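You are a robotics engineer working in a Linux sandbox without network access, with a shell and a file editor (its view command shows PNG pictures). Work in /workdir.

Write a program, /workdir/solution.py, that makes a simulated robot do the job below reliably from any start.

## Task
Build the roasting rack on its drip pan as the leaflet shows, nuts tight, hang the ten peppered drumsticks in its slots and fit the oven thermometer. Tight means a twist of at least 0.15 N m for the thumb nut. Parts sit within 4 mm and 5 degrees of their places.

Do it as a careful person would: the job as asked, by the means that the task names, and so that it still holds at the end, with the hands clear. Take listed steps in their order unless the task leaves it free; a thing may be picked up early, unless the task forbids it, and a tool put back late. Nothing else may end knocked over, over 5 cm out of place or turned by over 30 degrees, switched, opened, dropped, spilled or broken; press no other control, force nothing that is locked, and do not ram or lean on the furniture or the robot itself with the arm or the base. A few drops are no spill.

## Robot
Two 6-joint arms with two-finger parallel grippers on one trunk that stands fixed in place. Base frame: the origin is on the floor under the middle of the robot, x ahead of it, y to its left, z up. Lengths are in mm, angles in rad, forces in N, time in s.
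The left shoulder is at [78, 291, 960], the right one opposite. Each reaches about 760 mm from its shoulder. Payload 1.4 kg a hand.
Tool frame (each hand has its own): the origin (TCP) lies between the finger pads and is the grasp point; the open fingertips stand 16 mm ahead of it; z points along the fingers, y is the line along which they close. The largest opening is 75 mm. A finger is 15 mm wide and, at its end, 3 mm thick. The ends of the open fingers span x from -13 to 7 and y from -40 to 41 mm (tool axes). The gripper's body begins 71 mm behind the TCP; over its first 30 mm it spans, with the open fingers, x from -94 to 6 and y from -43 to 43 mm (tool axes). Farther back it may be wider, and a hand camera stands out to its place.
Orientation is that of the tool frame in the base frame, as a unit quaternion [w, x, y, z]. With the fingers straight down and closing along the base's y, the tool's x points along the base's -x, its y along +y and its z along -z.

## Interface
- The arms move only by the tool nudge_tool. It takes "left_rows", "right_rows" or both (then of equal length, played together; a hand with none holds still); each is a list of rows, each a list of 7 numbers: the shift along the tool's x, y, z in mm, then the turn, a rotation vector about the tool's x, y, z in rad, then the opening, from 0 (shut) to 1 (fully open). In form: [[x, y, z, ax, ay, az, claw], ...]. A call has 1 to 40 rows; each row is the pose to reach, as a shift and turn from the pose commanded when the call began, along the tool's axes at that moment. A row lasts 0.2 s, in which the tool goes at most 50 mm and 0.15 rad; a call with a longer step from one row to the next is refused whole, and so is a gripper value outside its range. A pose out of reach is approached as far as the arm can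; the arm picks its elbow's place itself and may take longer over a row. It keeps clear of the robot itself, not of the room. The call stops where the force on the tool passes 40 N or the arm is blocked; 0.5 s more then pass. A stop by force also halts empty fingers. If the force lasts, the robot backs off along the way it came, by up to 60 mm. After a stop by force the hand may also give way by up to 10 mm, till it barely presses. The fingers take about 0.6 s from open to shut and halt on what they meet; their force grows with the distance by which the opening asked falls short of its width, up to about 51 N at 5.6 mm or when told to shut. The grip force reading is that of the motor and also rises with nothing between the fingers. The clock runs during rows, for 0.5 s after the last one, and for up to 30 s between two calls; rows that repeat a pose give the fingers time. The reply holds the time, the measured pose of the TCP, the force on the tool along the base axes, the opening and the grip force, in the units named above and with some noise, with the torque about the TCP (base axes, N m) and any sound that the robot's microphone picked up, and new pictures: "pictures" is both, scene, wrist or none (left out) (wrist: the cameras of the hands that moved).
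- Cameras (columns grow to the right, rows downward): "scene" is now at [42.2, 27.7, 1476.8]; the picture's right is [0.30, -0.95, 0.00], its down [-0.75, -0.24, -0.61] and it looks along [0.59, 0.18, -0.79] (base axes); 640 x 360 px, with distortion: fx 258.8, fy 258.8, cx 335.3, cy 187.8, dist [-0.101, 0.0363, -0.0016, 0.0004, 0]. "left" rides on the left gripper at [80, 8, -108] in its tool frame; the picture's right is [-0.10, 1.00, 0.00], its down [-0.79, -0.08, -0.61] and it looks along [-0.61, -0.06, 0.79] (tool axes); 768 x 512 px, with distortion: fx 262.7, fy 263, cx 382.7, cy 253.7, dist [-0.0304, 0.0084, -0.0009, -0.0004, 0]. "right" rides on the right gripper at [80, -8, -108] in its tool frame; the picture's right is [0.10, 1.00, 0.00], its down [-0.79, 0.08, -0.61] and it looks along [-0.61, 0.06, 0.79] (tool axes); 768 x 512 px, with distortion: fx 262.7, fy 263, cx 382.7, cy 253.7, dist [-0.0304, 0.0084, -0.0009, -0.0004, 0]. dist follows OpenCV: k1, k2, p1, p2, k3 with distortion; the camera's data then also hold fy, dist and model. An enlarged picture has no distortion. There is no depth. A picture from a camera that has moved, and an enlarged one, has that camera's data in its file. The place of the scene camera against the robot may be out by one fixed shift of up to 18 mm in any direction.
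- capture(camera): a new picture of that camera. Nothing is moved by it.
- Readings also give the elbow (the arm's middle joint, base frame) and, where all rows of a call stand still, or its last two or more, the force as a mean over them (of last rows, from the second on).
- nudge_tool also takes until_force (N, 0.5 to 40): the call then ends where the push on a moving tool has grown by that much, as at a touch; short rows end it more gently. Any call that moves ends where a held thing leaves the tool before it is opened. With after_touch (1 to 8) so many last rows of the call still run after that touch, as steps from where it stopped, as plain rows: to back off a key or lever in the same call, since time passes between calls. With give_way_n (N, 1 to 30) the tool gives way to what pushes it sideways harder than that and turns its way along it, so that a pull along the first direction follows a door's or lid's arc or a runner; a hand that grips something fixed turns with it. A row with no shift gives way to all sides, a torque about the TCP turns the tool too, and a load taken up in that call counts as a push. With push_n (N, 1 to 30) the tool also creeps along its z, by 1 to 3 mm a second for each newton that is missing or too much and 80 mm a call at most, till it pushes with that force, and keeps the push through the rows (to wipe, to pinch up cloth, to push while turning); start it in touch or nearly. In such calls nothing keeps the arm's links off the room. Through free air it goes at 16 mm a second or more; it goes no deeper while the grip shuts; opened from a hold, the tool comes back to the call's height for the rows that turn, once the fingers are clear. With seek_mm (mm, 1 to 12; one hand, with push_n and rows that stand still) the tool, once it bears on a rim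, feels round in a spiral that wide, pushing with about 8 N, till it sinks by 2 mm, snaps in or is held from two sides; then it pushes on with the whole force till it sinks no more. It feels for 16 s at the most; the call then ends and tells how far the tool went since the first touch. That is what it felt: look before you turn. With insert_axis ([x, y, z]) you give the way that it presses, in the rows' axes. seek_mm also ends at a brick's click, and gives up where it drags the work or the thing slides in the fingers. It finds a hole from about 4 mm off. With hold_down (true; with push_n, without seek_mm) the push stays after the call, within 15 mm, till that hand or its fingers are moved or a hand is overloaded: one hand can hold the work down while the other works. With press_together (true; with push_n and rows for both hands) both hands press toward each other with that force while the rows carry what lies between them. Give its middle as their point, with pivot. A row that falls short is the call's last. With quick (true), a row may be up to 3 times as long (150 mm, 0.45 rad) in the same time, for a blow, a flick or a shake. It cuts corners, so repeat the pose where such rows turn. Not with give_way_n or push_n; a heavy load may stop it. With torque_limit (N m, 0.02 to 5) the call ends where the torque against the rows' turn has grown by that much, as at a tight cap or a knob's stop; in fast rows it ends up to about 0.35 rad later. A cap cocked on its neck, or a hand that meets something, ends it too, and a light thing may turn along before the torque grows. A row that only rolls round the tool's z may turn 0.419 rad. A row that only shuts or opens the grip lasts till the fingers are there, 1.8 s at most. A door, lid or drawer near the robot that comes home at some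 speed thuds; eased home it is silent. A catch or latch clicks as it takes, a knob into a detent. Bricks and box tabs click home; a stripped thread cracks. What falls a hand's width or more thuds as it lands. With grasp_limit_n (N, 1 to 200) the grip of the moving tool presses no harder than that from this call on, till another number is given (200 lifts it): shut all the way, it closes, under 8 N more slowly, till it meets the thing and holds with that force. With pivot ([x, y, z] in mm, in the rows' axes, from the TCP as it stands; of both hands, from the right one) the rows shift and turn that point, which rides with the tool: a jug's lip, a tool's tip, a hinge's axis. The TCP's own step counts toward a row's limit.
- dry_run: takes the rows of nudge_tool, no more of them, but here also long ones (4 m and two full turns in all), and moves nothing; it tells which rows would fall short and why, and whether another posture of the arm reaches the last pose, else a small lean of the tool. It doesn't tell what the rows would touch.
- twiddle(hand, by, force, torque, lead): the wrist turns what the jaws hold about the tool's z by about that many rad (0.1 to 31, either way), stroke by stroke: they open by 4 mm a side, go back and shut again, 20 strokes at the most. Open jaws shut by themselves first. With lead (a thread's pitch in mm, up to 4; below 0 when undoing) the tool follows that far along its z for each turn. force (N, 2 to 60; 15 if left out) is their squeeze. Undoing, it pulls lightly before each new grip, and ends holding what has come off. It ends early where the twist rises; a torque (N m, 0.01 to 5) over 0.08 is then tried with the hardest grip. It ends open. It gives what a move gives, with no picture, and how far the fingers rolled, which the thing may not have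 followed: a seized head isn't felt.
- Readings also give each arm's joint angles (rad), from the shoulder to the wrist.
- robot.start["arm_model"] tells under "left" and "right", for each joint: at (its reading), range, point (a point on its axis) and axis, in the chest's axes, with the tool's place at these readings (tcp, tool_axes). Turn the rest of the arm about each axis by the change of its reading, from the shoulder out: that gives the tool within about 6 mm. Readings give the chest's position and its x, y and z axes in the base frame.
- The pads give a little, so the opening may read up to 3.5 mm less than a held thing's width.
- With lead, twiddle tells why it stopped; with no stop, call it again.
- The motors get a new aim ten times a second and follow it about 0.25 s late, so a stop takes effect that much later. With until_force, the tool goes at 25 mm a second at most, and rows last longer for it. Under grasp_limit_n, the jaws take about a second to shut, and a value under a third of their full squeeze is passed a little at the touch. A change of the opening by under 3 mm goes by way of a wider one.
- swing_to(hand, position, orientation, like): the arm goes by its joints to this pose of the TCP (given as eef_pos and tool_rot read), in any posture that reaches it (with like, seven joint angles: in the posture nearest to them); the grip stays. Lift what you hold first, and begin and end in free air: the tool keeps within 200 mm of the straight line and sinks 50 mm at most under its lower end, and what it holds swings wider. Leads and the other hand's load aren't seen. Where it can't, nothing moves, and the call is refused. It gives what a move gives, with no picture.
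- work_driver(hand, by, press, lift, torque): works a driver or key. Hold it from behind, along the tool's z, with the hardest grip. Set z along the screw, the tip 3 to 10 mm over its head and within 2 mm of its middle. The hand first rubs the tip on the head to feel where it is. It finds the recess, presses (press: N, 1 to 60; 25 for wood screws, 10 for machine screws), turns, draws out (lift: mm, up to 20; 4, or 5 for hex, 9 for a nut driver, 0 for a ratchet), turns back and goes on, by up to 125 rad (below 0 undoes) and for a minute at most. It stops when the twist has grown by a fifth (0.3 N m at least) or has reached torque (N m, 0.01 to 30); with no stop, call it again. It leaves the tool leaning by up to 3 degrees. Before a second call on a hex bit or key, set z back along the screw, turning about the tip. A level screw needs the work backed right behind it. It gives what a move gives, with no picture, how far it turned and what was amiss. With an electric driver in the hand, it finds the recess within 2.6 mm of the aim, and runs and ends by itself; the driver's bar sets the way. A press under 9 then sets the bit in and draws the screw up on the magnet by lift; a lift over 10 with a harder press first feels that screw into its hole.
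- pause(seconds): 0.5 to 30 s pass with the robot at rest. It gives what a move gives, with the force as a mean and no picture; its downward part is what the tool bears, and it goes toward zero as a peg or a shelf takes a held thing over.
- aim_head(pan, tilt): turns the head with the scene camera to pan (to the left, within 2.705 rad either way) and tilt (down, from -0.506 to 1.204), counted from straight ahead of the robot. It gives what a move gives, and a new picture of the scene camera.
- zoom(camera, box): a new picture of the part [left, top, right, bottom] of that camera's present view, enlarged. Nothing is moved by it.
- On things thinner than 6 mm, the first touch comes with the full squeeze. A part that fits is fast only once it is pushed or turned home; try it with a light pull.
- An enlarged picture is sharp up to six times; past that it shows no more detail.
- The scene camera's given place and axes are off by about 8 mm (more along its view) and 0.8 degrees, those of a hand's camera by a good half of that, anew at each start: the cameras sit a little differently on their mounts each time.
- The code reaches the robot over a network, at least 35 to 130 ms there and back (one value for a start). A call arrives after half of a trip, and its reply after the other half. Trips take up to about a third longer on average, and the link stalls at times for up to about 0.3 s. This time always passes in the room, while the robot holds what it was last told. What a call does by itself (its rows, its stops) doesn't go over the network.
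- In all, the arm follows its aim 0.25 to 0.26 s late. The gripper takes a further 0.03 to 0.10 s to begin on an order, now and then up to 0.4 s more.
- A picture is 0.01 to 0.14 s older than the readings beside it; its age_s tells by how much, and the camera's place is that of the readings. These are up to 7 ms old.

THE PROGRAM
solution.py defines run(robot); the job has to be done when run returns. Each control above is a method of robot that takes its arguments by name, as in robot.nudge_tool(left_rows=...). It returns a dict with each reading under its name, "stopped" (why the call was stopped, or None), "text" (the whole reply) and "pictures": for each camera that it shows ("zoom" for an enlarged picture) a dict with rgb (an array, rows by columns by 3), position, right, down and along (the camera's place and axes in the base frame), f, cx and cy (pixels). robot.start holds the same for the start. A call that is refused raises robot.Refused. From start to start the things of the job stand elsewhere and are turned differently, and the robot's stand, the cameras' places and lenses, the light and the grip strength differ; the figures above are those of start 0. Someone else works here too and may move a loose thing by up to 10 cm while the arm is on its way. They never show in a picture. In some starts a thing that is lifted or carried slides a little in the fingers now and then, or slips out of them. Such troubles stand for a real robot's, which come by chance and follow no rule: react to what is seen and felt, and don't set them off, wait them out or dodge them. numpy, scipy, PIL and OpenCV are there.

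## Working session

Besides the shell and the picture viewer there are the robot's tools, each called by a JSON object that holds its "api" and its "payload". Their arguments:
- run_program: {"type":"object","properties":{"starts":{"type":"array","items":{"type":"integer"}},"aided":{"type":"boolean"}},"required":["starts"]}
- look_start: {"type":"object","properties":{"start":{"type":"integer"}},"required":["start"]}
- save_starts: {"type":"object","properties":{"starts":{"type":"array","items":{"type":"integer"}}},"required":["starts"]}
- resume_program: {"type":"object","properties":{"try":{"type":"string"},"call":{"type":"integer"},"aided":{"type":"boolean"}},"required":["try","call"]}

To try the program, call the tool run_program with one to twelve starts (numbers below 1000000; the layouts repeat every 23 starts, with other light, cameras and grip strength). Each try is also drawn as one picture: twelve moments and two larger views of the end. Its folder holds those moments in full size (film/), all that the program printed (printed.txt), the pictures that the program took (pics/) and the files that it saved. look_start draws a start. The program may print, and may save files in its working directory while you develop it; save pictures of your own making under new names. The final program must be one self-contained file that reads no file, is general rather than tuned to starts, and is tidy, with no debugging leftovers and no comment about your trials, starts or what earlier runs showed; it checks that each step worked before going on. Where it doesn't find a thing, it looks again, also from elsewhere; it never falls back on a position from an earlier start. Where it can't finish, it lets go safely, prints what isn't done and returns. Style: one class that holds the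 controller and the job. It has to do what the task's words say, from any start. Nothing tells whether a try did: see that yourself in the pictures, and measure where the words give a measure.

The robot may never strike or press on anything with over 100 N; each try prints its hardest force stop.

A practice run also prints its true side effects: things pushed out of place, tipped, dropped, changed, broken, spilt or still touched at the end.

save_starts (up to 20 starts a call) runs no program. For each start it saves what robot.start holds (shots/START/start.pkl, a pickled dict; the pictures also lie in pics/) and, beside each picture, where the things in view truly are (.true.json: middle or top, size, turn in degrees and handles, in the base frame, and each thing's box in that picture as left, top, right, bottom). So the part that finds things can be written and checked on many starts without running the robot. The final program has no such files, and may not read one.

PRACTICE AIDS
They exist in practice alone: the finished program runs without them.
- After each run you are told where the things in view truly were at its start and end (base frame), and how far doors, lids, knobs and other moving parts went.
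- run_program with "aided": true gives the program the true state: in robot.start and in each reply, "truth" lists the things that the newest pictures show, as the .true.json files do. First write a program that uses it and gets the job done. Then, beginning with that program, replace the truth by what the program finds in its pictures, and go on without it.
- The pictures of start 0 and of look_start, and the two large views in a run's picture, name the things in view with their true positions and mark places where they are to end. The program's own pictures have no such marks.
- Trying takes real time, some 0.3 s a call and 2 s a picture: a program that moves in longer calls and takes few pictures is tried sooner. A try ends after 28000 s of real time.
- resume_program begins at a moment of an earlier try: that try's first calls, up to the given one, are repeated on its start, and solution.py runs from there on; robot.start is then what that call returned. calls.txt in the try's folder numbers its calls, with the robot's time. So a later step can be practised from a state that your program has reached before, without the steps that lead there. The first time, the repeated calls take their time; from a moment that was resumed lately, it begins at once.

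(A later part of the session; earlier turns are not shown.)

{"api": "run_program", "payload": {"starts": [1,2,3], "aided": true}}

```text
start 1: the program ran to its end; ended at 204 s after 184 calls; force stops 0; side effects: none; picture: runs/015_start1/film.png
truly, at the start (base frame, mm): rack leg middle [405.0, -305.0, 833.0], turned -90.0 degrees; rack leg middle [405.0, -370.0, 833.0], turned -90.0 degrees; rack leg middle [470.0, -305.0, 833.0], turned -90.0 degrees; rack leg middle [470.0, -370.0, 833.0], turned -90.0 degrees; slotted plate middle [440.0, 395.0, 777.0], turned -90.0 degrees; chicken drumstick middle [299.0, 231.0, 766.0], turned 94.0 degrees; chicken drumstick middle [374.0, 231.0, 766.0], turned 87.0 degrees; chicken drumstick middle [438.0, 231.0, 766.0], turned 92.0 degrees; chicken drumstick middle [512.0, 231.0, 766.0], turned 86.0 degrees; chicken drumstick middle [575.0, 231.0, 766.0], turned 93.0 degrees; chicken drumstick middle [300.0, -171.0, 766.0], turned -92.0 degrees; chicken drumstick middle [374.0, -171.0, 766.0], turned -86.0 degrees; chicken drumstick middle [437.0, -171.0, 766.0], turned -93.0 degrees; chicken drumstick middle [512.0, -171.0, 766.0], turned -87.0 degrees; chicken drumstick middle [575.0, -171.0, 766.0], turned -94.0 degrees; oven thermometer middle [609.0, -346.0, 762.0], turned 93.0 degrees
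truly, at the end (base frame, mm): rack leg middle [405.0, -305.0, 833.0], turned -90.0 degrees; rack leg middle [405.0, -370.0, 833.0], turned -90.0 degrees; rack leg middle [470.0, -305.0, 833.0], turned -90.0 degrees; rack leg middle [470.0, -370.0, 833.0], turned -90.0 degrees; slotted plate middle [440.0, 395.0, 777.0], turned -90.0 degrees; chicken drumstick middle [299.0, 231.0, 766.0], turned 94.0 degrees; chicken drumstick middle [374.0, 231.0, 766.0], turned 87.0 degrees; chicken drumstick middle [438.0, 231.0, 766.0], turned 92.0 degrees; chicken drumstick middle [512.0, 231.0, 766.0], turned 86.0 degrees; chicken drumstick middle [575.0, 231.0, 766.0], turned 93.0 degrees; chicken drumstick middle [300.0, -171.0, 766.0], turned -92.0 degrees; chicken drumstick middle [374.0, -171.0, 766.0], turned -86.0 degrees; chicken drumstick middle [437.0, -171.0, 766.0], turned -93.0 degrees; chicken drumstick middle [512.0, -171.0, 766.0], turned -87.0 degrees; chicken drumstick middle [575.0, -171.0, 766.0], turned -94.0 degrees; oven thermometer middle [609.0, -346.0, 762.0], turned 93.0 degrees

start 2: the program ran to its end; ended at 205 s after 184 calls; force stops 0; side effects: none; picture: runs/015_start2/film.png
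truly, at the start (base frame, mm): rack leg middle [405.0, -205.0, 833.0], turned -90.0 degrees; rack leg middle [405.0, -270.0, 833.0], turned -90.0 degrees; rack leg middle [470.0, -205.0, 833.0], turned -90.0 degrees; rack leg middle [470.0, -270.0, 833.0], turned -90.0 degrees; slotted plate middle [440.0, 495.0, 777.0], turned -90.0 degrees; chicken drumstick middle [298.0, 331.0, 766.0], turned 94.0 degrees; chicken drumstick middle [373.0, 331.0, 766.0], turned 87.0 degrees; chicken drumstick middle [438.0, 331.0, 766.0], turned 92.0 degrees; chicken drumstick middle [512.0, 331.0, 766.0], turned 86.0 degrees; chicken drumstick middle [575.0, 331.0, 766.0], turned 93.0 degrees; chicken drumstick middle [300.0, -71.0, 766.0], turned -92.0 degrees; chicken drumstick middle [374.0, -71.0, 766.0], turned -86.0 degrees; chicken drumstick middle [437.0, -71.0, 766.0], turned -93.0 degrees; chicken drumstick middle [512.0, -71.0, 766.0], turned -87.0 degrees; chicken drumstick middle [575.0, -71.0, 766.0], turned -94.0 degrees; oven thermometer middle [635.0, -196.0, 758.0], turned -168.0 degrees
truly, at the end (base frame, mm): rack leg middle [405.0, -205.0, 833.0], turned -90.0 degrees; rack leg middle [405.0, -270.0, 833.0], turned -90.0 degrees; rack leg middle [470.0, -205.0, 833.0], turned -90.0 degrees; rack leg middle [470.0, -270.0, 833.0], turned -90.0 degrees; slotted plate middle [440.0, 495.0, 777.0], turned -90.0 degrees; chicken drumstick middle [298.0, 331.0, 766.0], turned 94.0 degrees; chicken drumstick middle [373.0, 331.0, 766.0], turned 87.0 degrees; chicken drumstick middle [438.0, 331.0, 766.0], turned 92.0 degrees; chicken drumstick middle [512.0, 331.0, 766.0], turned 86.0 degrees; chicken drumstick middle [575.0, 331.0, 766.0], turned 93.0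 degrees; chicken drumstick middle [300.0, -71.0, 766.0], turned -92.0 degrees; chicken drumstick middle [374.0, -71.0, 766.0], turned -86.0 degrees; chicken drumstick middle [437.0, -71.0, 766.0], turned -93.0 degrees; chicken drumstick middle [512.0, -71.0, 766.0], turned -87.0 degrees; chicken drumstick middle [575.0, -71.0, 766.0], turned -94.0 degrees; oven thermometer middle [635.0, -196.0, 758.0], turned -168.0 degrees

start 3: the program ran to its end; ended at 215 s after 184 calls; force stops 0; side effects: none; picture: runs/015_start3/film.png
truly, at the start (base frame, mm): rack leg middle [405.0, -305.0, 833.0], turned -90.0 degrees; rack leg middle [405.0, -370.0, 833.0], turned -90.0 degrees; rack leg middle [470.0, -305.0, 833.0], turned -90.0 degrees; rack leg middle [470.0, -370.0, 833.0], turned -90.0 degrees; slotted plate middle [440.0, 395.0, 777.0], turned -90.0 degrees; chicken drumstick middle [299.0, 231.0, 766.0], turned 94.0 degrees; chicken drumstick middle [374.0, 231.0, 766.0], turned 87.0 degrees; chicken drumstick middle [438.0, 231.0, 766.0], turned 92.0 degrees; chicken drumstick middle [512.0, 231.0, 766.0], turned 86.0 degrees; chicken drumstick middle [575.0, 231.0, 766.0], turned 93.0 degrees; chicken drumstick middle [300.0, -171.0, 766.0], turned -92.0 degrees; chicken drumstick middle [374.0, -171.0, 766.0], turned -86.0 degrees; chicken drumstick middle [437.0, -171.0, 766.0], turned -93.0 degrees; chicken drumstick middle [512.0, -171.0, 766.0], turned -87.0 degrees; chicken drumstick middle [575.0, -171.0, 766.0], turned -94.0 degrees; oven thermometer middle [619.0, -311.0, 758.0], turned 84.0 degrees
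truly, at the end (base frame, mm): rack leg middle [405.0, -305.0, 833.0], turned -90.0 degrees; rack leg middle [405.0, -370.0, 833.0], turned -90.0 degrees; rack leg middle [470.0, -305.0, 833.0], turned -90.0 degrees; rack leg middle [470.0, -370.0, 833.0], turned -90.0 degrees; slotted plate middle [440.0, 395.0, 777.0], turned -90.0 degrees; chicken drumstick middle [299.0, 231.0, 766.0], turned 94.0 degrees; chicken drumstick middle [374.0, 231.0, 766.0], turned 87.0 degrees; chicken drumstick middle [438.0, 231.0, 766.0], turned 92.0 degrees; chicken drumstick middle [512.0, 231.0, 766.0], turned 86.0 degrees; chicken drumstick middle [575.0, 231.0, 766.0], turned 93.0 degrees; chicken drumstick middle [300.0, -171.0, 766.0], turned -92.0 degrees; chicken drumstick middle [374.0, -171.0, 766.0], turned -86.0 degrees; chicken drumstick middle [437.0, -171.0, 766.0], turned -93.0 degrees; chicken drumstick middle [512.0, -171.0, 766.0], turned -87.0 degrees; chicken drumstick middle [575.0, -171.0, 766.0], turned -94.0 degrees; oven thermometer middle [619.0, -311.0, 758.0], turned 84.0 degrees
```

```bash
cd /workdir; ls; ls runs | tail -5; cat dev/x7.py; ls runs/015_start1; cat runs/015_start1/log.txt
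```

```text
dev
pics
runs
shots
solution.py
src
start0
014_start39
014_start41
015_start1
015_start2
015_start3
def cmd(s,h,qs,**k):
    return s.send(h,list(shifted(link_frames(np.array(qs))[-1],SHOULDER[h])),**k)
def experiment(s):
    out=[]
    for h in HANDS:
        pose=s.tool(h); pose[2,3]=max(pose[2,3],1005); s.slide(h,pose,step=30)
    s.park()
    for h,pose in (('left',frame((450,60,970),pointing(-30*DEG,30*DEG))),('right',frame((300,0,960),pointing(90*DEG,20*DEG)))):
        s.travel(h,shifted(pose,60*UP)); s.slide(h,pose); q0=s.solve(h,pose)
        # staircase
        for d in list(np.arange(-20,21,1.5))+list(np.arange(19,-21,-1.5)):
            cmd(s,h,[q0+d*1e-3]); out.append((h,'stair',d,(s.motor_joints(h)-q0)*1e3))
        s.call('pause',seconds=5); out.append((h,'pause',d,(s.motor_joints(h)-q0)*1e3))
        # repeated approach
        up=s.solve(h,shifted(pose,8*UP))-q0; sign=np.where(np.abs(up)>1e-4,-np.sign(up),1)
        back=-sign*np.maximum(np.abs(up),0.006)
        for name,shares in (('fast',(1,1,0.5,0)),('slow',(1,1,0.75,0.5,0.25,0)),('jump',(1,1,0))):
            play=friction_play(gravity_torques(q0,0)); off=sign*play
            for k in range(6):
                rows=[q0+back*x+(off-2*sign*play if x==1 else off) for x in shares]
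                cmd(s,h,rows); miss=q0-s.motor_joints(h); out.append((h,name,k,miss*1e3,off*1e3,difference(pose,frame(s.arms[h].read[:3,3],s.arms[h].read[:3,:3]))))
                tip=link_frames(q0)[-1][:3,3]-link_frames(s.motor_joints(h))[-1][:3,3]
                s.say(h,name,k,miss*1e3,'off',off*1e3,'tip',tip)
                if k in (0,1,3): off=off+miss
            for z in (2,4,6,8):
                q=s.solve(h,shifted(pose,-z*UP)); cmd(s,h,[q+off]); s.say(h,'  down',z,(q-s.motor_joints(h))*1e3,link_frames(q)[-1][:3,3]-link_frames(s.motor_joints(h))[-1][:3,3])
        s.slide(h,shifted(pose,60*UP)); s.park()
    pickle.dump(out,open('out.pkl','wb'))
calls.txt
film
film.png
log.txt
out.pkl
pics
printed.txt
solution.py
v
[63 66s] left fast 0 [ 3.5  1.3 -4.   2.   3.1  0.7] off [  3.  -12.   10.7  -9.    8.    7. ] tip [1.  0.7 0.6]
[64 67s] left fast 1 [-1.5 -4.   4.5 -7.9 -5.2 -1.5] off [  6.5 -10.8   6.7  -7.   11.1   7.7] tip [ 0.7 -0.3  0.9]
[65 68s] left fast 2 [-1.8  1.4 -4.9  7.6  1.7  3.7] off [  5.  -14.7  11.2 -14.9   5.9   6.2] tip [-1.  -0.5  0.4]
[66 70s] left fast 3 [-1.3 -1.5 -3.8  5.   2.2  2.1] off [  5.  -14.7  11.2 -14.9   5.9   6.2] tip [-0.7 -0.6  1.5]
[67 71s] left fast 4 [  0.2   5.7 -11.2   9.2   1.2  -0.2] off [  3.7 -16.2   7.4  -9.9   8.    8.2] tip [ 0.4 -0.4  0.5]
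[68 73s] left fast 5 [-0.1  5.4  3.7 -0.2 -2.2 -2.1] off [  3.7 -16.2   7.4  -9.9   8.    8.2] tip [-0.5  0.6 -3.6]
[69 74s] left   down 2 [-1.2  5.4  0.5 -1.1 -2.  -3.2] [ 0.  -0.4 -2.4]
[70 74s] left   down 4 [-0.9  4.9  7.7 -6.  -1.3 -3.2] [-0.5 -0.1 -4.2]
[71 75s] left   down 6 [-0.1  5.5  2.5 -1.4 -0.9 -2.5] [-0.2  0.1 -3.1]
[72 76s] left   down 8 [ 0.8  4.   3.6 -2.9 -1.  -1.5] [ 0.1  0.5 -2.7]
[73 78s] left slow 0 [-0.2  1.7 -9.1  4.9  0.7 -2.4] off [  3.  -12.   10.7  -9.    8.    7. ] tip [ 0.7 -0.8  1.9]
[74 79s] left slow 1 [  1.   -3.1  18.8 -16.3   2.3   0.4] off [  2.8 -10.4   1.6  -4.    8.7   4.6] tip [-0.5  0.4 -3.6]
[75 81s] left slow 2 [  0.9  -3.7 -10.   10.4  -3.   -0.3] off [  3.8 -13.5  20.4 -20.3  11.    5. ] tip [0.4 0.8 4.1]
[76 83s] left slow 3 [  0.9   0.9 -18.   17.7  -1.4   1.2] off [  3.8 -13.5  20.4 -20.3  11.    5. ] tip [0.5 0.5 4.2]
[77 85s] left slow 4 [ -1.8  -3.5   8.2 -10.3  -4.3  -0.1] off [  4.6 -12.6   2.4  -2.6   9.5   6.2] tip [ 0.3 -0.3 -0.4]
[78 86s] left slow 5 [ -0.2  -1.6   6.8 -10.4   2.6  -0.4] off [  4.6 -12.6   2.4  -2.6   9.5   6.2] tip [ 0.4 -0.9 -0.7]
[79 87s] left   down 2 [ -0.7  -1.7   6.6 -12.1   1.8  -0.6] [ 0.7 -1.2 -0.5]
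[80 88s] left   down 4 [ -0.   -2.8   8.6 -13.    2.1   0. ] [ 0.6 -0.8 -0.6]
[81 89s] left   down 6 [-1.5  0.   6.8 -8.  -3.2 -0.7] [ 0.1 -0.3 -1.6]
[82 90s] left   down 8 [-1.4 -1.1  6.4 -6.5 -3.1 -0.5] [-0.1 -0.1 -1.1]
[83 91s] left jump 0 [-1.5 -1.7  1.  -1.9 -6.1 -1.9] off [  3.  -12.   10.7  -9.    8.    7. ] tip [0.3 0.1 0.6]
[84 92s] left jump 1 [ 2.8 -1.1 -6.3  4.7  1.7 -1.6] off [  1.5 -13.8  11.7 -10.9   1.9   5.1] tip [0.8 0.6 2.2]
[85 93s] left jump 2 [  0.8   3.1 -10.6   6.7   3.8   6.3] off [  4.3 -14.9   5.4  -6.2   3.6   3.5] tip [ 0.8 -0.5  1.6]
[86 94s] left jump 3 [ 0.5  3.6 -5.2  5.4  1.8  1.9] off [  4.3 -14.9   5.4  -6.2   3.6   3.5] tip [ 0.   0.  -0.3]
[87 95s] left jump 4 [ 1.2  3.5 -1.   0.3  5.9  1.6] off [  4.8 -11.3   0.3  -0.8   5.4   5.5] tip [ 0.  -0.4 -1.2]
[88 97s] left jump 5 [-0.2  0.7  9.5 -7.   2.8 -1. ] off [  4.8 -11.3   0.3  -0.8   5.4   5.5] tip [-0.8 -0.2 -2.9]
[89 97s] left   down 2 [ 1.7  1.4  6.5 -7.1  5.1  0.4] [ 0.1 -0.1 -2.2]
[90 98s] left   down 4 [ 0.2  2.4  2.1 -5.6  3.8 -0.8] [ 0.4 -0.9 -1.3]
[91 99s] left   down 6 [-0.7  1.4  6.7 -6.8  2.  -1.3] [-0.4 -0.6 -2.3]
[92 100s] left   down 8 [ 0.3  2.1  6.2 -9.3  3.8 -0.7] [ 0.3 -0.8 -2.2]
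[153 163s] right fast 0 [ 4.4  2.8  3.  -3.7  5.4  3.5] off [ 3.  11.1 10.4 -8.5  8.   7. ] tip [-0.7  0.6 -1.8]
[154 165s] right fast 1 [-8.2 -1.3 -8.1  4.7 -7.2 -6.7] off [  7.4  13.9  13.5 -12.2  13.4  10.5] tip [ 2.4 -0.5  2.7]
[155 166s] right fast 2 [ 2.9 -2.1  2.6 -2.6  3.5  4.1] off [-0.7 12.5  5.4 -7.5  6.2  3.8] tip [-0.6  0.3  0.1]
[156 167s] right fast 3 [ 5.7 -1.   4.3 -6.1  4.2  6.8] off [-0.7 12.5  5.4 -7.5  6.2  3.8] tip [-1.2  1.2 -0.7]
[157 169s] right fast 4 [-3.2 -1.9 -4.7  7.9 -3.1 -7.2] off [  4.9  11.5   9.7 -13.5  10.4  10.6] tip [ 0.4 -1.   1.8]
[158 170s] right fast 5 [-3.7 -1.2 -1.6  6.2 -1.1 -5.3] off [  4.9  11.5   9.7 -13.5  10.4  10.6] tip [ 0.5 -1.6  0.7]
[159 171s] right   down 2 [-4.2  0.7 -0.1  5.2 -1.5 -7.5] [ 0.6 -1.8 -0.4]
[160 172s] right   down 4 [-3.7  0.1 -0.1  3.4 -1.1 -5.4] [ 0.7 -1.4 -0.1]
[161 172s] right   down 6 [-4.2  1.  -3.   5.4 -1.2 -5.9] [ 1.  -1.3  0.3]
[162 173s] right   down 8 [-4.2  1.6 -3.3  5.2 -1.2 -5.9] [ 1.1 -1.2  0.2]
[163 175s] right slow 0 [-0.6  2.2 -4.7 -3.2  3.4  3.9] off [ 3.  11.1 10.4 -8.5  8.   7. ] tip [1.7 1.  0.6]
[164 177s] right slow 1 [-0.7 -1.5  3.2  1.4 -0.3 -3.9] off [  2.4  13.3   5.8 -11.7  11.4  10.9] tip [-0.4 -1.  -0.4]
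[165 179s] right slow 2 [ 1.2 -1.5 -4.7  2.2 -1.   0.4] off [  1.7  11.8   8.9 -10.3  11.1   7.1] tip [-0.1  0.9  1.8]
[166 180s] right slow 3 [ 3.7  1.6 -5.1  5.   1.3  4.8] off [  1.7  11.8   8.9 -10.3  11.1   7.1] tip [-1.1  0.8  0.7]
[167 182s] right slow 4 [-0.5 -6.6 -0.7  0.3 -2.1 -8. ] off [ 5.4 13.4  3.9 -5.3 12.3 11.8] tip [0.3 0.2 2.6]
[168 184s] right slow 5 [-3.4 -1.7 -4.3  2.5 -4.2 -2.4] off [ 5.4 13.4  3.9 -5.3 12.3 11.8] tip [ 0.9 -0.   1.8]
[169 185s] right   down 2 [-4.4 -1.2  1.8 -3.9 -4.4 -3.4] [ 1.2 -0.2  0.1]
[170 186s] right   down 4 [-4.3 -3.   6.4 -8.7 -4.2 -3.1] [ 1.2 -0.2 -0.4]
[171 186s] right   down 6 [-5.3 -1.9 -0.6  0.  -5.1 -8.6] [ 1.4 -0.6  0.9]
[172 187s] right   down 8 [-5.2 -2.1  1.1  0.6 -5.3 -8.8] [ 1.  -1.   0.5]
[173 188s] right jump 0 [-3.6 -0.7  1.8  2.  -0.7 -2.4] off [ 3.  11.1 10.4 -8.5  8.   7. ] tip [ 0.5 -1.5 -0.3]
[174 189s] right jump 1 [ 2.1 -0.1 -4.  -2.2  1.8  4.1] off [-0.6 10.4 12.2 -6.5  7.3  4.6] tip [0.4 1.5 1.2]
[175 191s] right jump 2 [-0.3  0.4  4.6 -4.6 -1.9 -1.6] off [ 1.6 10.4  8.2 -8.7  9.1  8.6] tip [-0.1  0.1 -1.3]
[176 192s] right jump 3 [ 5.   2.1 -1.8  3.5  1.   1.6] off [ 1.6 10.4  8.2 -8.7  9.1  8.6] tip [-1.7  0.8 -0.4]
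[177 193s] right jump 4 [-0.1  2.3 -3.5 -0.4 -1.6 -1.1] off [ 6.6 12.5  6.4 -5.2 10.1 10.2] tip [0.5 0.9 0.2]
[178 194s] right jump 5 [ 0.2  3.4 -6.5  3.7  0.2 -1.3] off [ 6.6 12.5  6.4 -5.2 10.1 10.2] tip [0.5 0.6 0.5]
[179 195s] right   down 2 [-0.4 -0.3 -4.9 -0.1  0.7 -1.3] [1.1 0.8 1.5]
[180 196s] right   down 4 [-1.5  0.3 -1.4  0.  -0.  -2.8] [ 0.8 -0.1  0.3]
[181 196s] right   down 6 [-1.   0.7 -4.5  0.6  0.3 -2.1] [1.1 0.5 1. ]
[182 197s] right   down 8 [-2.1 -0.7 -2.1 -2.2  0.3 -3. ] [1.5 0.3 0.9]
[184 204s] END real 243 cpu 2
```

```bash
cd /workdir; wc -l src/*; cat src/a_geo.py src/d_arm.py
```

```text
   258 src/a_geo.py
   184 src/b_vis.py
   284 src/c_parts.py
   278 src/d_arm.py
   221 src/e_look.py
   177 src/f_find.py
   368 src/g_handle.py
   138 src/h_job.py
     4 src/z_run.py
  1912 total
"""Builds the drumstick roaster: legs, plate, thumb nuts, drumsticks and thermometer.

All places are kept in the site frame: its origin lies on the floor under the middle of the drip
pan, x runs along the pan away from the robot and z points up. Lengths are in mm, angles in rad.
Every hand picture is matched to the edges of the kit, which keeps a model of each arm's errors
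up to date; moves are planned through that model against boxes that stand for the things around.
"""
from contextlib import suppress
from types import SimpleNamespace as Record

import cv2
import numpy as np
from scipy.sparse.csgraph import dijkstra
from scipy.spatial.transform import Rotation

DEG = np.pi / 180
UP = np.array([0., 0., 1.])
HANDS = ("left", "right")

# The arm: six joints, mirrored so that both arms share one set of equations.
MIRROR = {"left": -1, "right": 1}
SHOULDER = {"left": np.array([60., 300., 960.]), "right": np.array([60., -300., 960.])}
JOINT_AXES = (2, 1, 1, 1, 0, 2)
JOINT_OFFSETS = np.array([[0, 0, 0], [20, 0, 0], [0, 0, 264], [-60, 0, 245], [0, 0, 74], [0, 0, 0.]])
TOOL_OFFSET = np.array([44, 0, 166.3])
FOREARM, FOREARM_BEND = np.hypot(60, 245), np.arctan2(60, 245)
JOINT_LOW = np.array([-2.583, -1.535, FOREARM_BEND + 0.2, -1.535, -1.535, -2.059])
JOINT_HIGH = np.array([2.583, 2.059, 3.054, 1.535, 1.535, 2.059])
LINK_MASSES = ((1, 1.47, (0, 0, 132)), (2, 0.98, (-30, 0, 122)), (3, 0.47, (0, 0, 37)),
               (4, 0.4, (0, 0, 20)), (5, 0.5, (5, 0, 85)))
FULL_OPENING, JAW_ROOM, REGRASP_COST = 75.0, 16.0, 1.5
CAMERA_AXIS = np.array([-0.61, 0, 0.79])

# The arm's errors, as (usual value, spread). Per joint, in degrees: offset, sag per N m, slack
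# that gravity takes up, slack behind the motor, and a part that changes from pose to pose.
# Then the shift of the shoulder, and the shift and turn of the camera on its mount.
ERROR_PRIOR = np.hstack([
    np.array([[0, -0.7, 0.7, 0.7, 0, 0], [1.0, 0.8, 0.8, 2.5, 1.5, 2.5]]) * DEG,
    np.array([[0, 0.07, -0.05, 0.5, 1, 0], [0, 0.02, 0.15, 0.3, 1.5, 0]]) * DEG,
    np.array([[0, 0, 0, 0.12, 0.15, 0.6], [0, 0, 0, 0.1, 0.25, 0.5]]) * DEG,
    np.array([[-0.14, -0.07, -0.03, -0.03, -0.1, -0.07], [0.04, 0.04, 0.03, 0.03, 0.04, 0.04]]) * DEG,
    np.array([[0, 0, 0, 0, 0, 0], [0.07, 0.06, 0.08, 0.12, 0.15, 0.2]]) * DEG,
    [[0, 0, 0], [14, 12, 7]],
    [[0, 0, 0], [4, 4, 4]],
    np.array([[0, 0, 0], [0.5, 0.5, 0.5]]) * DEG])
PASSING, SHOULDER_SHIFT, MOUNT = slice(24, 30), slice(30, 33), slice(33, 39)

# Postures for measuring them: degrees aside from the pan, reach, height, and the lean, roll and tilt of the hand.
VIEWPOINTS = np.array([[0, 330, 1010, 5, 0, 0], [25, 380, 990, 12, 55, 0], [-5, 330, 990, 5, -50, 0],
                       [15, 470, 985, 40, 10, 0], [30, 330, 980, 0, 20, 25], [0, 400, 985, 20, -10, -20]])
HEAD = np.array([20., 0, 1480])

# The kit.
TABLE_TOP, MAT_TOP, PAN_FLOOR, PAN_RIM, SOCKET_TOP = 740.0, 749.8, 754.0, 768.8, 779.1
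MAT_HALF, PAN_HALF, PLATE_HALF = (170, 440), (166.5, 92.5), (158, 70)
CORNERS = np.array([[143., 45], [143, -45], [-143, 45], [-143, -45]])
LEG_HALF, LEG_LENGTH, STUD_LENGTH = 6.0, 150.0, 16.0
PLATE_THICKNESS, BOSS_RADIUS, BOSS_HEIGHT = 3.0, 12.0, 27.0
PLATE_TOP = PAN_FLOOR + LEG_LENGTH + PLATE_THICKNESS
SLOTS, SLOT_SEAT = np.array([108., 54, 0, -54, -108]), 44.5
KNUCKLE, STEM_LENGTH = 8.0, 68.0
THREAD_LENGTH, NUT_OPENING = 6.3, 39.0
TABLE = (-210, -590), (350, 520)
MAT_COLOUR = np.array([1.61, 1, 0.96])

# Turning a nut: the squeeze in N, the twist in N m at which to stop, and the angle of a step.
RUNNING_TURN, SEATING_TURN, FINAL_TURN = (10, 0.25, 0.2), (14, 0.2, 0.07), (25, 0.3, 0.035)
# The ground is taken to lie a little lower than it does, so that fingertips may brush it.
BRUSH, PLACE_TOLERANCE, ATTEMPTS = 3.5, 2.8, 5


def frame(origin=(0, 0, 0), axes=np.eye(3)):
    """Pose matrices from origins and axes, of which either may be a stack."""
    origin, axes = np.asarray(origin, float), np.asarray(axes, float)
    pose = np.zeros(np.broadcast_shapes(origin.shape[:-1], axes.shape[:-2]) + (4, 4))
    pose[..., :3, :3], pose[..., :3, 3], pose[..., 3, 3] = axes, origin, 1
    return pose


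def inverse(pose):
    return np.linalg.inv(pose)


def placed(pose, points):
    return np.asarray(points, float) @ np.swapaxes(pose[..., :3, :3], -1, -2) + pose[..., None, :3, 3]


def turn(vector):
    vector = np.array(vector, float)
    return Rotation.from_rotvec(vector.reshape(-1, 3)).as_matrix().reshape(vector.shape + (3,))


def turn_of(axes):
    return Rotation.from_matrix(axes).as_rotvec()


def spin(axis, angle):
    """Turns about the x, y or z axis."""
    i, j = (axis + 1) % 3, (axis + 2) % 3
    axes = np.zeros(np.shape(angle) + (3, 3))
    axes[..., axis, axis] = 1
    axes[..., i, i] = axes[..., j, j] = np.cos(angle)
    axes[..., j, i], axes[..., i, j] = np.sin(angle), -np.sin(angle)
    return axes


def shifted(pose, shift):
    return frame(pose[..., :3, 3] + shift, pose[..., :3, :3])


def nudged(pose, change):
    """The pose shifted, and turned about its own origin, along the outer axes."""
    return frame(pose[:3, 3] + change[:3], turn(change[3:6]) @ pose[:3, :3])


def difference(goal, pose):
    return np.r_[goal[:3, 3] - pose[:3, 3], turn_of(goal[:3, :3] @ pose[:3, :3].T)]


def between(start, goal, count):
    change = difference(goal, start)
    return np.array([nudged(start, change * k / count) for k in range(1, count + 1)])


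def pointing(heading, lean):
    """Tool axes with level jaws: the fingers point down, leant forward along the heading."""
    return spin(2, heading) @ spin(1, np.pi - np.asarray(lean))


def heading_of(tool):
    return np.arctan2(-tool[0, 1], tool[1, 1])


def unit(vectors):
    return vectors / np.maximum(np.linalg.norm(vectors, axis=-1, keepdims=True), 1e-9)


def grid(*values):
    return [column.ravel() for column in np.meshgrid(*values, indexing="ij")]


def link_frames(joints):
    """The frames of the six links and the tool, from the shoulder."""
    frames, pose = [], np.eye(4)
    for k in range(6):
        pose = pose @ frame(JOINT_OFFSETS[k], spin(JOINT_AXES[k], joints[..., k]))
        frames.append(pose)
    return frames + [pose @ frame(TOOL_OFFSET)]


def joints_for(tool):
    """The joint angles for tool poses given from the shoulder; NaN where out of reach."""
    wrist = tool[..., :3, 3] - tool[..., :3, :3] @ TOOL_OFFSET
    swing = np.arctan2(wrist[..., 1], wrist[..., 0])
    axes = spin(2, -swing) @ tool[..., :3, :3]
    pitch = (np.arctan2(axes[..., 0, 2], axes[..., 2, 2]) + np.pi / 4) % (2 * np.pi) - np.pi / 4
    out = np.hypot(wrist[..., 0], wrist[..., 1]) - 20 - 74 * np.sin(pitch)
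    height = wrist[..., 2] - 74 * np.cos(pitch)
    cosine = (out ** 2 + height ** 2 - 264 ** 2 - FOREARM ** 2) / (2 * 264 * FOREARM)
    bend = np.arccos(np.where(np.abs(cosine) <= 1, cosine, np.nan))
    upper = np.arctan2(out, height) - np.arctan2(FOREARM * np.sin(bend), 264 + FOREARM * cosine)
    elbow = bend + FOREARM_BEND
    return np.stack([swing, upper, elbow, pitch - upper - elbow, -np.arcsin(np.clip(axes[..., 1, 2], -1, 1)),
                     np.arctan2(axes[..., 1, 0], axes[..., 1, 1])], -1)


def joint_margin(joints):
    return np.nan_to_num(np.minimum(joints - JOINT_LOW, JOINT_HIGH - joints).min(-1), nan=-1)


def gravity_torques(joints, load):
    frames = link_frames(joints)
    torques = np.zeros(joints.shape)
    for link, mass, centre in LINK_MASSES + ((6, load, (0, 0, 0)),):
        centre = placed(frames[link], [centre])[..., 0, :]
        for k in range(min(link, 5) + 1):
            moment = np.cross(centre - frames[k][..., :3, 3], -9.81e-3 * mass * UP)
            torques[..., k] += (moment * frames[k][..., :3, JOINT_AXES[k]]).sum(-1)
    return torques


def friction_play(torques):
    """How far each joint trails its command while it moves."""
    return np.array([3, 4.5, 6, 8, 8, 7]) * 1e-3 + np.abs(torques) * np.array([0, 0.9, 0.9, 1.5, 0, 0]) * 1e-3


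def load_lead(joints, load):
    """How far a load pulls each joint from its command."""
    return (gravity_torques(joints, 0) - gravity_torques(joints, load)) / np.array([150, 150, 130, 80, 40, 40])


def balls_along(start, end, radius, count):
    return np.c_[np.linspace(start, end, count), np.full(count, radius)]


def gripper_balls(hand, opening):
    """Balls (x, y, z, radius) that fill the hand, in the tool frame."""
    balls = []
    for z, thickness, back, count in ((14, 3.4, -5, 3), (8, 4, -10, 3), (2, 5, -16, 4), (-5, 7, -22, 4),
                                      (-13, 9, -29, 4), (-22, 13, -37, 4), (-33, 18, -50, 4), (-52, 32, -92, 4)):
        radius = thickness / 2
        for y in (-opening / 2 - radius, opening / 2 + radius):
            balls.append(balls_along((6 - radius, y, z), (back + radius, y, z), radius, count))
    balls += [balls_along((-80, y, -84), (-8, y, -84), 17, 4) for y in (-30, 0, 30)]
    balls += [balls_along((-44, 0, -112), (-44, 0, -166), 32, 3), balls_along((-4, 0, -120), (64, 0, -120), 9, 6),
              [[85, -8 * MIRROR[hand], -116, 17]]]
    return np.vstack(balls)


ARM_BALLS = ((2, balls_along((-55, 0, 30), (-60, 0, 245), 42, 5)),
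             (3, np.array([[0, 0, 37, 38], [-58, 0, 74, 40], [-20, 0, 74, 36]])))


def box(pose, half, radius=0.0):
    """An obstacle: a box of these half sizes, swollen by a radius."""
    extent = np.abs(pose[:3, :3]) @ half + radius
    return Record(into=inverse(pose), half=np.array(half, float), radius=radius, low=pose[:3, 3] - extent, high=pose[:3, 3] + extent)


def corners_of(low, high):
    return np.array(grid(*zip(low, high)), float).T


def block(low, high, pose=np.eye(4)):
    low, high = np.array(low, float), np.array(high, float)
    return box(pose @ frame((low + high) / 2), (high - low) / 2)


def robot_boxes(chest):
    """The trunk and the neck, from a pose midway between the shoulders."""
    return [box(chest @ frame((-60, 0, -260)), (150, 380, 270)), box(chest @ frame((-60, 0, 240)), (90, 60, 400))]


def distances(points, boxes, most=75.0):
    """From each point, of a list or a stack of lists, to the nearest box."""
    nearest = np.full(points.shape[:-1], most)
    lists = points.reshape(-1, *points.shape[-2:])
    low, high = lists.min(0, initial=1e4) - most, lists.max(0, initial=-1e4) + most
    for each in boxes:
        near = ((high > each.low) & (low < each.high)).all(1)
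        if near.any():
            excess = np.abs(points[..., near, :] @ each.into[:3, :3].T + each.into[:3, 3]) - each.half
            outside, deepest = np.maximum(excess, 0), np.maximum(np.maximum(excess[..., 0], excess[..., 1]), excess[..., 2])
            gap = np.sqrt(np.einsum("...i,...i", outside, outside)) + np.minimum(deepest, 0) - each.radius
            nearest[..., near] = np.minimum(nearest[..., near], gap)
    return nearest


def in_sight(eye, points, boxes):
    """Which points no box hides from the eye."""
    if not len(boxes):
        return np.ones(len(points), bool)
    into, reach = np.array([each.into for each in boxes]), np.array([[each.half + each.radius] for each in boxes])
    start = placed(into, [eye])
    span = placed(into, points) - start + 1e-9
    first, second = (-reach - start) / span, (reach - start) / span
    enter, leave = np.minimum(first, second).max(2), np.maximum(first, second).min(2)
    return ~((enter < leave) & (leave > 0) & (enter < 1 - 4 / np.linalg.norm(span, axis=2))).any(0)

class Trouble(Exception):
    """A step that did not work."""


class RackBuilder:
    def __init__(self, robot):
        self.robot, self.troubles = robot, (Trouble, robot.Refused)
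        self.random = np.random.default_rng(1)
        self.site = np.eye(4)
        self.pan = np.eye(4)
        self.head_error = np.eye(4)
        self.gains = {camera: np.ones(3) for camera in HANDS + ("scene",)}
        self.obstacles = {}
        self.parts = []
        self.vain_spots = []
        self.arms = {hand: Record(errors=ERROR_PRIOR[0].copy(), covariance=np.diag(ERROR_PRIOR[1] ** 2),
                                  opening=FULL_OPENING, direction=np.zeros(6), trim=np.zeros((2, 6)), seen_at=None,
                                  in_step=True, part=None, hold=None, grip_width=None, source=None, lifted=None) for hand in HANDS}
        self.note(robot.start)
        for hand, arm in self.arms.items():
            arm.command = arm.read
            arm.mount = inverse(arm.read) @ camera_pose(robot.start["pictures"][hand])

    # The arms' readings, and where the arms truly are

    def call(self, control, **arguments):
        return self.note(getattr(self.robot, control)(**arguments))

    def note(self, reply):
        for hand, arm in self.arms.items():
            if hand + "_eef_pos" in reply:
                axes = Rotation.from_quat(np.roll(reply[hand + "_tool_rot"], -1)).as_matrix()
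                arm.read = frame(reply[hand + "_eef_pos"], axes)
                arm.width = reply[hand + "_gripper_width"]
                arm.force, arm.torque = np.array(reply[hand + "_ft_force"]), np.array(reply[hand + "_wrist_torque"])
        return reply

    def load(self, hand):
        part = self.arms[hand].part
        return 0.0 if part is None else part.kind.weight

    def held(self, hand, tools=None):
        """The held part's pose, now or at these tool poses."""
        arm = self.arms[hand]
        tools = self.tool(hand) if tools is None else tools
        return hanging(knuckle_of(tools @ arm.hold), tools[..., :3, 1]) if arm.part.kind is DRUMSTICK else tools @ arm.hold

    def motor_joints(self, hand):
        return joints_for(shifted(self.arms[hand].read, -SHOULDER[hand]))

    def lead(self, hand):
        """How far each joint's command is ahead of the joint."""
        return joints_for(shifted(self.arms[hand].command, -SHOULDER[hand])) - self.motor_joints(hand)

    def joint_errors(self, hand, joints, lead, errors=None):
        errors = self.arms[hand].errors if errors is None else errors
        offset, sag, slack, lag, passing = errors[:30].reshape(5, 6)
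        torques = gravity_torques(joints, self.load(hand))
        return offset + passing + sag * torques + slack * np.tanh(torques / 0.1) + lag * np.tanh(lead / 0.003)

    def joints(self, hand, errors=None):
        joints = self.motor_joints(hand)
        return joints + self.joint_errors(hand, joints, self.lead(hand), errors)

    def shoulder(self, hand, errors=None):
        errors = self.arms[hand].errors if errors is None else errors
        return inverse(self.site) @ frame(SHOULDER[hand] + errors[SHOULDER_SHIFT])

    def tool(self, hand, errors=None):
        return self.shoulder(hand, errors) @ link_frames(self.joints(hand, errors))[-1]

    def camera(self, hand, errors=None):
        errors = self.arms[hand].errors if errors is None else errors
        return self.tool(hand, errors) @ nudged(self.arms[hand].mount, errors[MOUNT])

    def solve(self, hand, poses):
        return joints_for(inverse(self.shoulder(hand)) @ poses)

    def margin(self, hand, joints):
        return np.minimum(joint_margin(joints), joint_margin(joints - self.arms[hand].errors[:6]))

    # Planning

    def boxes(self, skip=()):
        """The things around, without the fixtures of these names and without these parts."""
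        boxes = [each for name, group in self.obstacles.items() if name not in skip for each in group]
        for part in self.parts:
            if part.pose is not None and not any(part is other for other in skip):
                boxes += part_boxes(part.kind, part.pose)
        return boxes

    def clearance(self, hand, joints, boxes, opening, graded=False):
        """For each set of joint angles: the least gap between the boxes and the arm with its load.

        Graded, the load is left out, and a gap counts for less the farther it is from the fingertips."""
        frames, part = self.shoulder(hand) @ np.array(link_frames(joints)), self.arms[hand].part
        groups = [(frames[link], balls) for link, balls in ARM_BALLS + ((6, gripper_balls(hand, opening)),)]
        if part is not None and not graded:
            groups.append((self.held(hand, frames[6]), part_balls(part.kind, np.eye(4))))
        centres = np.concatenate([placed(poses, balls[:, :3]) for poses, balls in groups], -2)
        gaps = distances(centres, boxes) - np.concatenate([balls[:, 3] for _, balls in groups])
        if graded:
            gaps /= 1 + np.minimum(np.linalg.norm(centres - placed(frames[6], [(0, 0, 12)]), axis=-1), 200) / 70
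        return gaps.min(-1)

    def strain(self, hand, ways, boxes, opening, least=2.0):
        """How tight each way, a stack of tool poses, is for the arm; infinite where it cannot be taken."""
        joints = self.solve(hand, ways)
        margin = self.margin(hand, joints).min(-1)
        room = np.where(margin > 0.07, 8.0, -1)
        for k in range(ways.shape[1]):
            left = np.flatnonzero(room > least)
            for some in np.array_split(left, len(left) // 500 + 1) if len(left) else ():
                room[some] = np.minimum(room[some], self.clearance(hand, joints[some, k], boxes, opening, graded=True))
        awkward = 0.25 * np.abs(joints[:, 0, 4:]).sum(1) + 2 * np.exp(-np.maximum(margin, 0) / 0.12)
        return np.where(room > least, 6 / np.maximum(room, 0.5) + awkward, np.inf)

    def route(self, hand, goal):
        """Corner points, as joint angles, of a free way to the goal."""
        lever = np.array([450, 450, 400, 250, 170, 110])
        ends = np.array([self.joints(hand), goal])
        around = self.boxes(), max(self.arms[hand].opening, self.arms[hand].width)
        tightness = self.clearance(hand, ends, *around) - 1.5

        def free(joints):
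            away = np.linalg.norm((joints[:, None] - ends) * lever, axis=2)
            return self.clearance(hand, joints, *around) > np.minimum(16, (tightness + 0.06 * away).min(1))

        def passable(a, b):
            return free(np.linspace(a, b, int(np.linalg.norm((b - a) * lever) / 18) + 3)).all()

        if passable(*ends):
            return ends
        scatter = self.random.normal(size=(400, 6)) * self.random.choice([40, 80, 160], (400, 1)) / lever
        nodes = ends[0] + (ends[1] - ends[0]) * np.clip(self.random.uniform(-0.4, 1.4, (400, 1)), 0, 1) + scatter
        tools = link_frames(np.linspace(*ends, 5))[-1]
        lifts = np.array([(back, up) for back in (0, 50) for up in (25, 50, 90, 130, 170, 220)])
        lifted = shifted(tools[:, None], lifts[:, 1:] * UP - lifts[:, :1] * tools[:, None, :3, 2])
        nodes = np.vstack([joints_for(lifted.reshape(-1, 4, 4)), nodes])
        nodes = nodes[self.margin(hand, nodes) > 0.07]
        nodes = np.vstack([ends, nodes[free(nodes)]])
        lengths = np.linalg.norm((nodes[:, None] - nodes) * lever, axis=2) + 40
        checked = set()
        for _ in range(400):
            previous = dijkstra(lengths, indices=1, return_predecessors=True)[1]
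            way = [0]
            while way[-1] > 1 or len(way) == 1:
                way.append(previous[way[-1]])
            if way[-1] != 1:
                break
            for a, b in zip(way, way[1:]):
                if (a, b) not in checked and not passable(nodes[a], nodes[b]):
                    lengths[a, b] = lengths[b, a] = np.inf
                    break
                checked.add((a, b))
            else:
                return nodes[way]
        raise Trouble("no free way for the %s arm" % hand)

    # Moving

    def send(self, hand, commands, **options):
        """Plays commanded tool poses, given in the base frame."""
        arm = self.arms[hand]
        limit = np.array([48, 0.145]) * (3 if options.get("quick") else 1)
        poses = [arm.command]
        for pose in commands:
            step = np.linalg.norm(difference(pose, poses[-1]).reshape(2, 3), axis=1)
            poses.extend(between(poses[-1], pose, int((step / limit).max()) + 1))
        poses, reply = np.array(poses[1:]), None
        while len(poses):
            relative = inverse(arm.command) @ poses[:40]
            turns = turn_of(relative[:, :3, :3])
            count = np.argmax(np.r_[np.linalg.norm(turns, axis=1) > 2.8, True])
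            rows = np.c_[relative[:, :3, 3], turns, np.full(len(turns), arm.opening / FULL_OPENING)][:count]
            reply = self.call("nudge_tool", **{hand + "_rows": rows.tolist()}, **options)
            arm.command, poses = poses[count - 1], poses[count:]
            if reply["stopped"] or "short" in reply["text"]:
                arm.command, arm.in_step = arm.read, False
                break
        return reply

    def follow(self, hand, path, learn=True, opening=None, **options):
        """Goes along true joint angles, leading each joint by its friction and its errors; an opening is set first."""
        arm = self.arms[hand]
        if np.isnan(path).any():
            raise Trouble("a way leaves the %s arm's reach" % hand)
        if not arm.in_step:
            self.get_in_step(hand)
        start = last = self.joints(hand)
        directions = []
        for joints in path:
            moving = np.abs(joints - last) > 4e-4
            arm.direction, last = np.where(moving, np.sign(joints - last), arm.direction), np.where(moving, joints, last)
            directions.append(arm.direction)
        directions = np.array(directions)
        motors = path - self.joint_errors(hand, path - arm.errors[:6], directions)
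        motors += directions * friction_play(gravity_torques(motors, self.load(hand))) + load_lead(motors, self.load(hand))
        motors += np.where(directions > 0, arm.trim[1], arm.trim[0])
        commands = list(shifted(link_frames(motors)[-1], SHOULDER[hand]))
        if opening not in (None, arm.opening):
            arm.opening, commands = opening, [arm.command] + commands
        reply = self.send(hand, commands, **options)
        if reply["stopped"] and "torque_limit" not in options:
            raise Trouble("the %s arm was stopped: %s" % (hand, reply["stopped"]))
        if learn and arm.in_step:
            miss = np.clip(path[-1] - self.joints(hand), -0.02, 0.02) * (np.abs(path - start).max(0) > 4e-4)
            arm.trim[(arm.direction > 0).astype(int), np.arange(6)] += 0.3 * miss
            arm.trim = np.clip(arm.trim, -0.03, 0.03)
        return reply

    def get_in_step(self, hand):
        """After a stop the commanded pose is unknown; this sets it anew."""
        arm = self.arms[hand]
        joints, sign = self.motor_joints(hand), MIRROR[hand]
        like = [sign * joints[0], joints[1], 0, joints[2], joints[3], sign * joints[4] + np.pi / 2, sign * joints[5]]
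        pose = arm.read
        try:
            self.call("swing_to", hand=hand, position=pose[:3, 3].tolist(), like=[float(v) for v in like],
                      orientation=np.roll(Rotation.from_matrix(pose[:3, :3]).as_quat(), 1).tolist())
            arm.command, arm.in_step = pose, True
        except self.robot.Refused:
            arm.in_step = False

    def travel(self, hand, goal, pace=1.0):
        """Takes the tool to a pose, or the arm to joint angles, through free air."""
        goal = goal if goal.ndim == 1 else self.solve(hand, goal)
        if self.margin(hand, goal) < 0.02:
            raise Trouble("a pose is out of the %s arm's reach" % hand)
        corners, path = self.route(hand, goal), []
        for a, b in zip(corners, corners[1:]):
            tools = link_frames(np.linspace(a, b, 9))[-1]
            steps = np.array([np.linalg.norm(difference(*pair).reshape(2, 3), axis=1) for pair in zip(tools, tools[1:])])
            count = int(8 * (steps / [44, 0.13]).max() / pace) + 1
            shares = np.r_[0.4, np.arange(1, count) + 0.2, count, count + 0.4] / (count + 0.4)
            path.extend(a + (b - a) * shares[:, None])
        self.follow(hand, np.array(path + path[-1:]))

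    def glide(self, hand, goal):
        """Goes along a straight line if that is free, which keeps the jaws level."""
        joints = self.solve(hand, between(self.tool(hand), goal, 16))
        if self.margin(hand, joints).min() > 0.03 and self.clearance(hand, joints, self.boxes(), self.arms[hand].width).min() > 2:
            self.slide(hand, goal, step=24)
        else:
            self.travel(hand, goal, pace=0.6)

    def slide(self, hand, goal, step=12.0, learn=True, **options):
        """Takes the tool along a straight line."""
        start = self.tool(hand)
        length, angle = np.linalg.norm(difference(goal, start).reshape(2, 3), axis=1)
        path = self.solve(hand, between(start, goal, int(max(length, angle * 300) / step) + 1))
        if self.margin(hand, path)[-1] < 0:
            raise Trouble("a line leaves the %s arm's reach" % hand)
        return self.follow(hand, np.vstack([path[0] + 0.7 * (self.joints(hand) - path[0]), path]), learn, **options)

    def settle(self, hand, goal, tolerance=1.0, tips=((0, 0, 10),), tries=4, height=1.0):
        """Corrects the pose until these points of the tool are where the goal has them."""
        for attempt in range(tries + 1):
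            miss = np.linalg.norm((placed(goal, tips) - placed(self.tool(hand), tips)) * [1, 1, height], axis=1).max()
            if miss < tolerance or attempt == tries:
                return miss
            self.slide(hand, goal)

    def set_jaws(self, hand, opening, force=None):
        """Opens the jaws to a width, or shuts them with a force; returns the width that they reach."""
        arm = self.arms[hand]
        arm.opening = float(np.clip(opening, 0, FULL_OPENING))
        self.send(hand, [arm.command], **({} if force is None else {"grasp_limit_n": force}))
        return arm.width

    def park(self, but=None):
        """Takes the arms out of the way, but for one."""
        for hand in HANDS:
            resting = np.array([-MIRROR[hand] * 1.1, -0.1, 1.55, 1.1, 0, 0])
            if hand != but and np.abs(self.joints(hand) - resting).max() > 0.15:
                self.travel(hand, resting)
```

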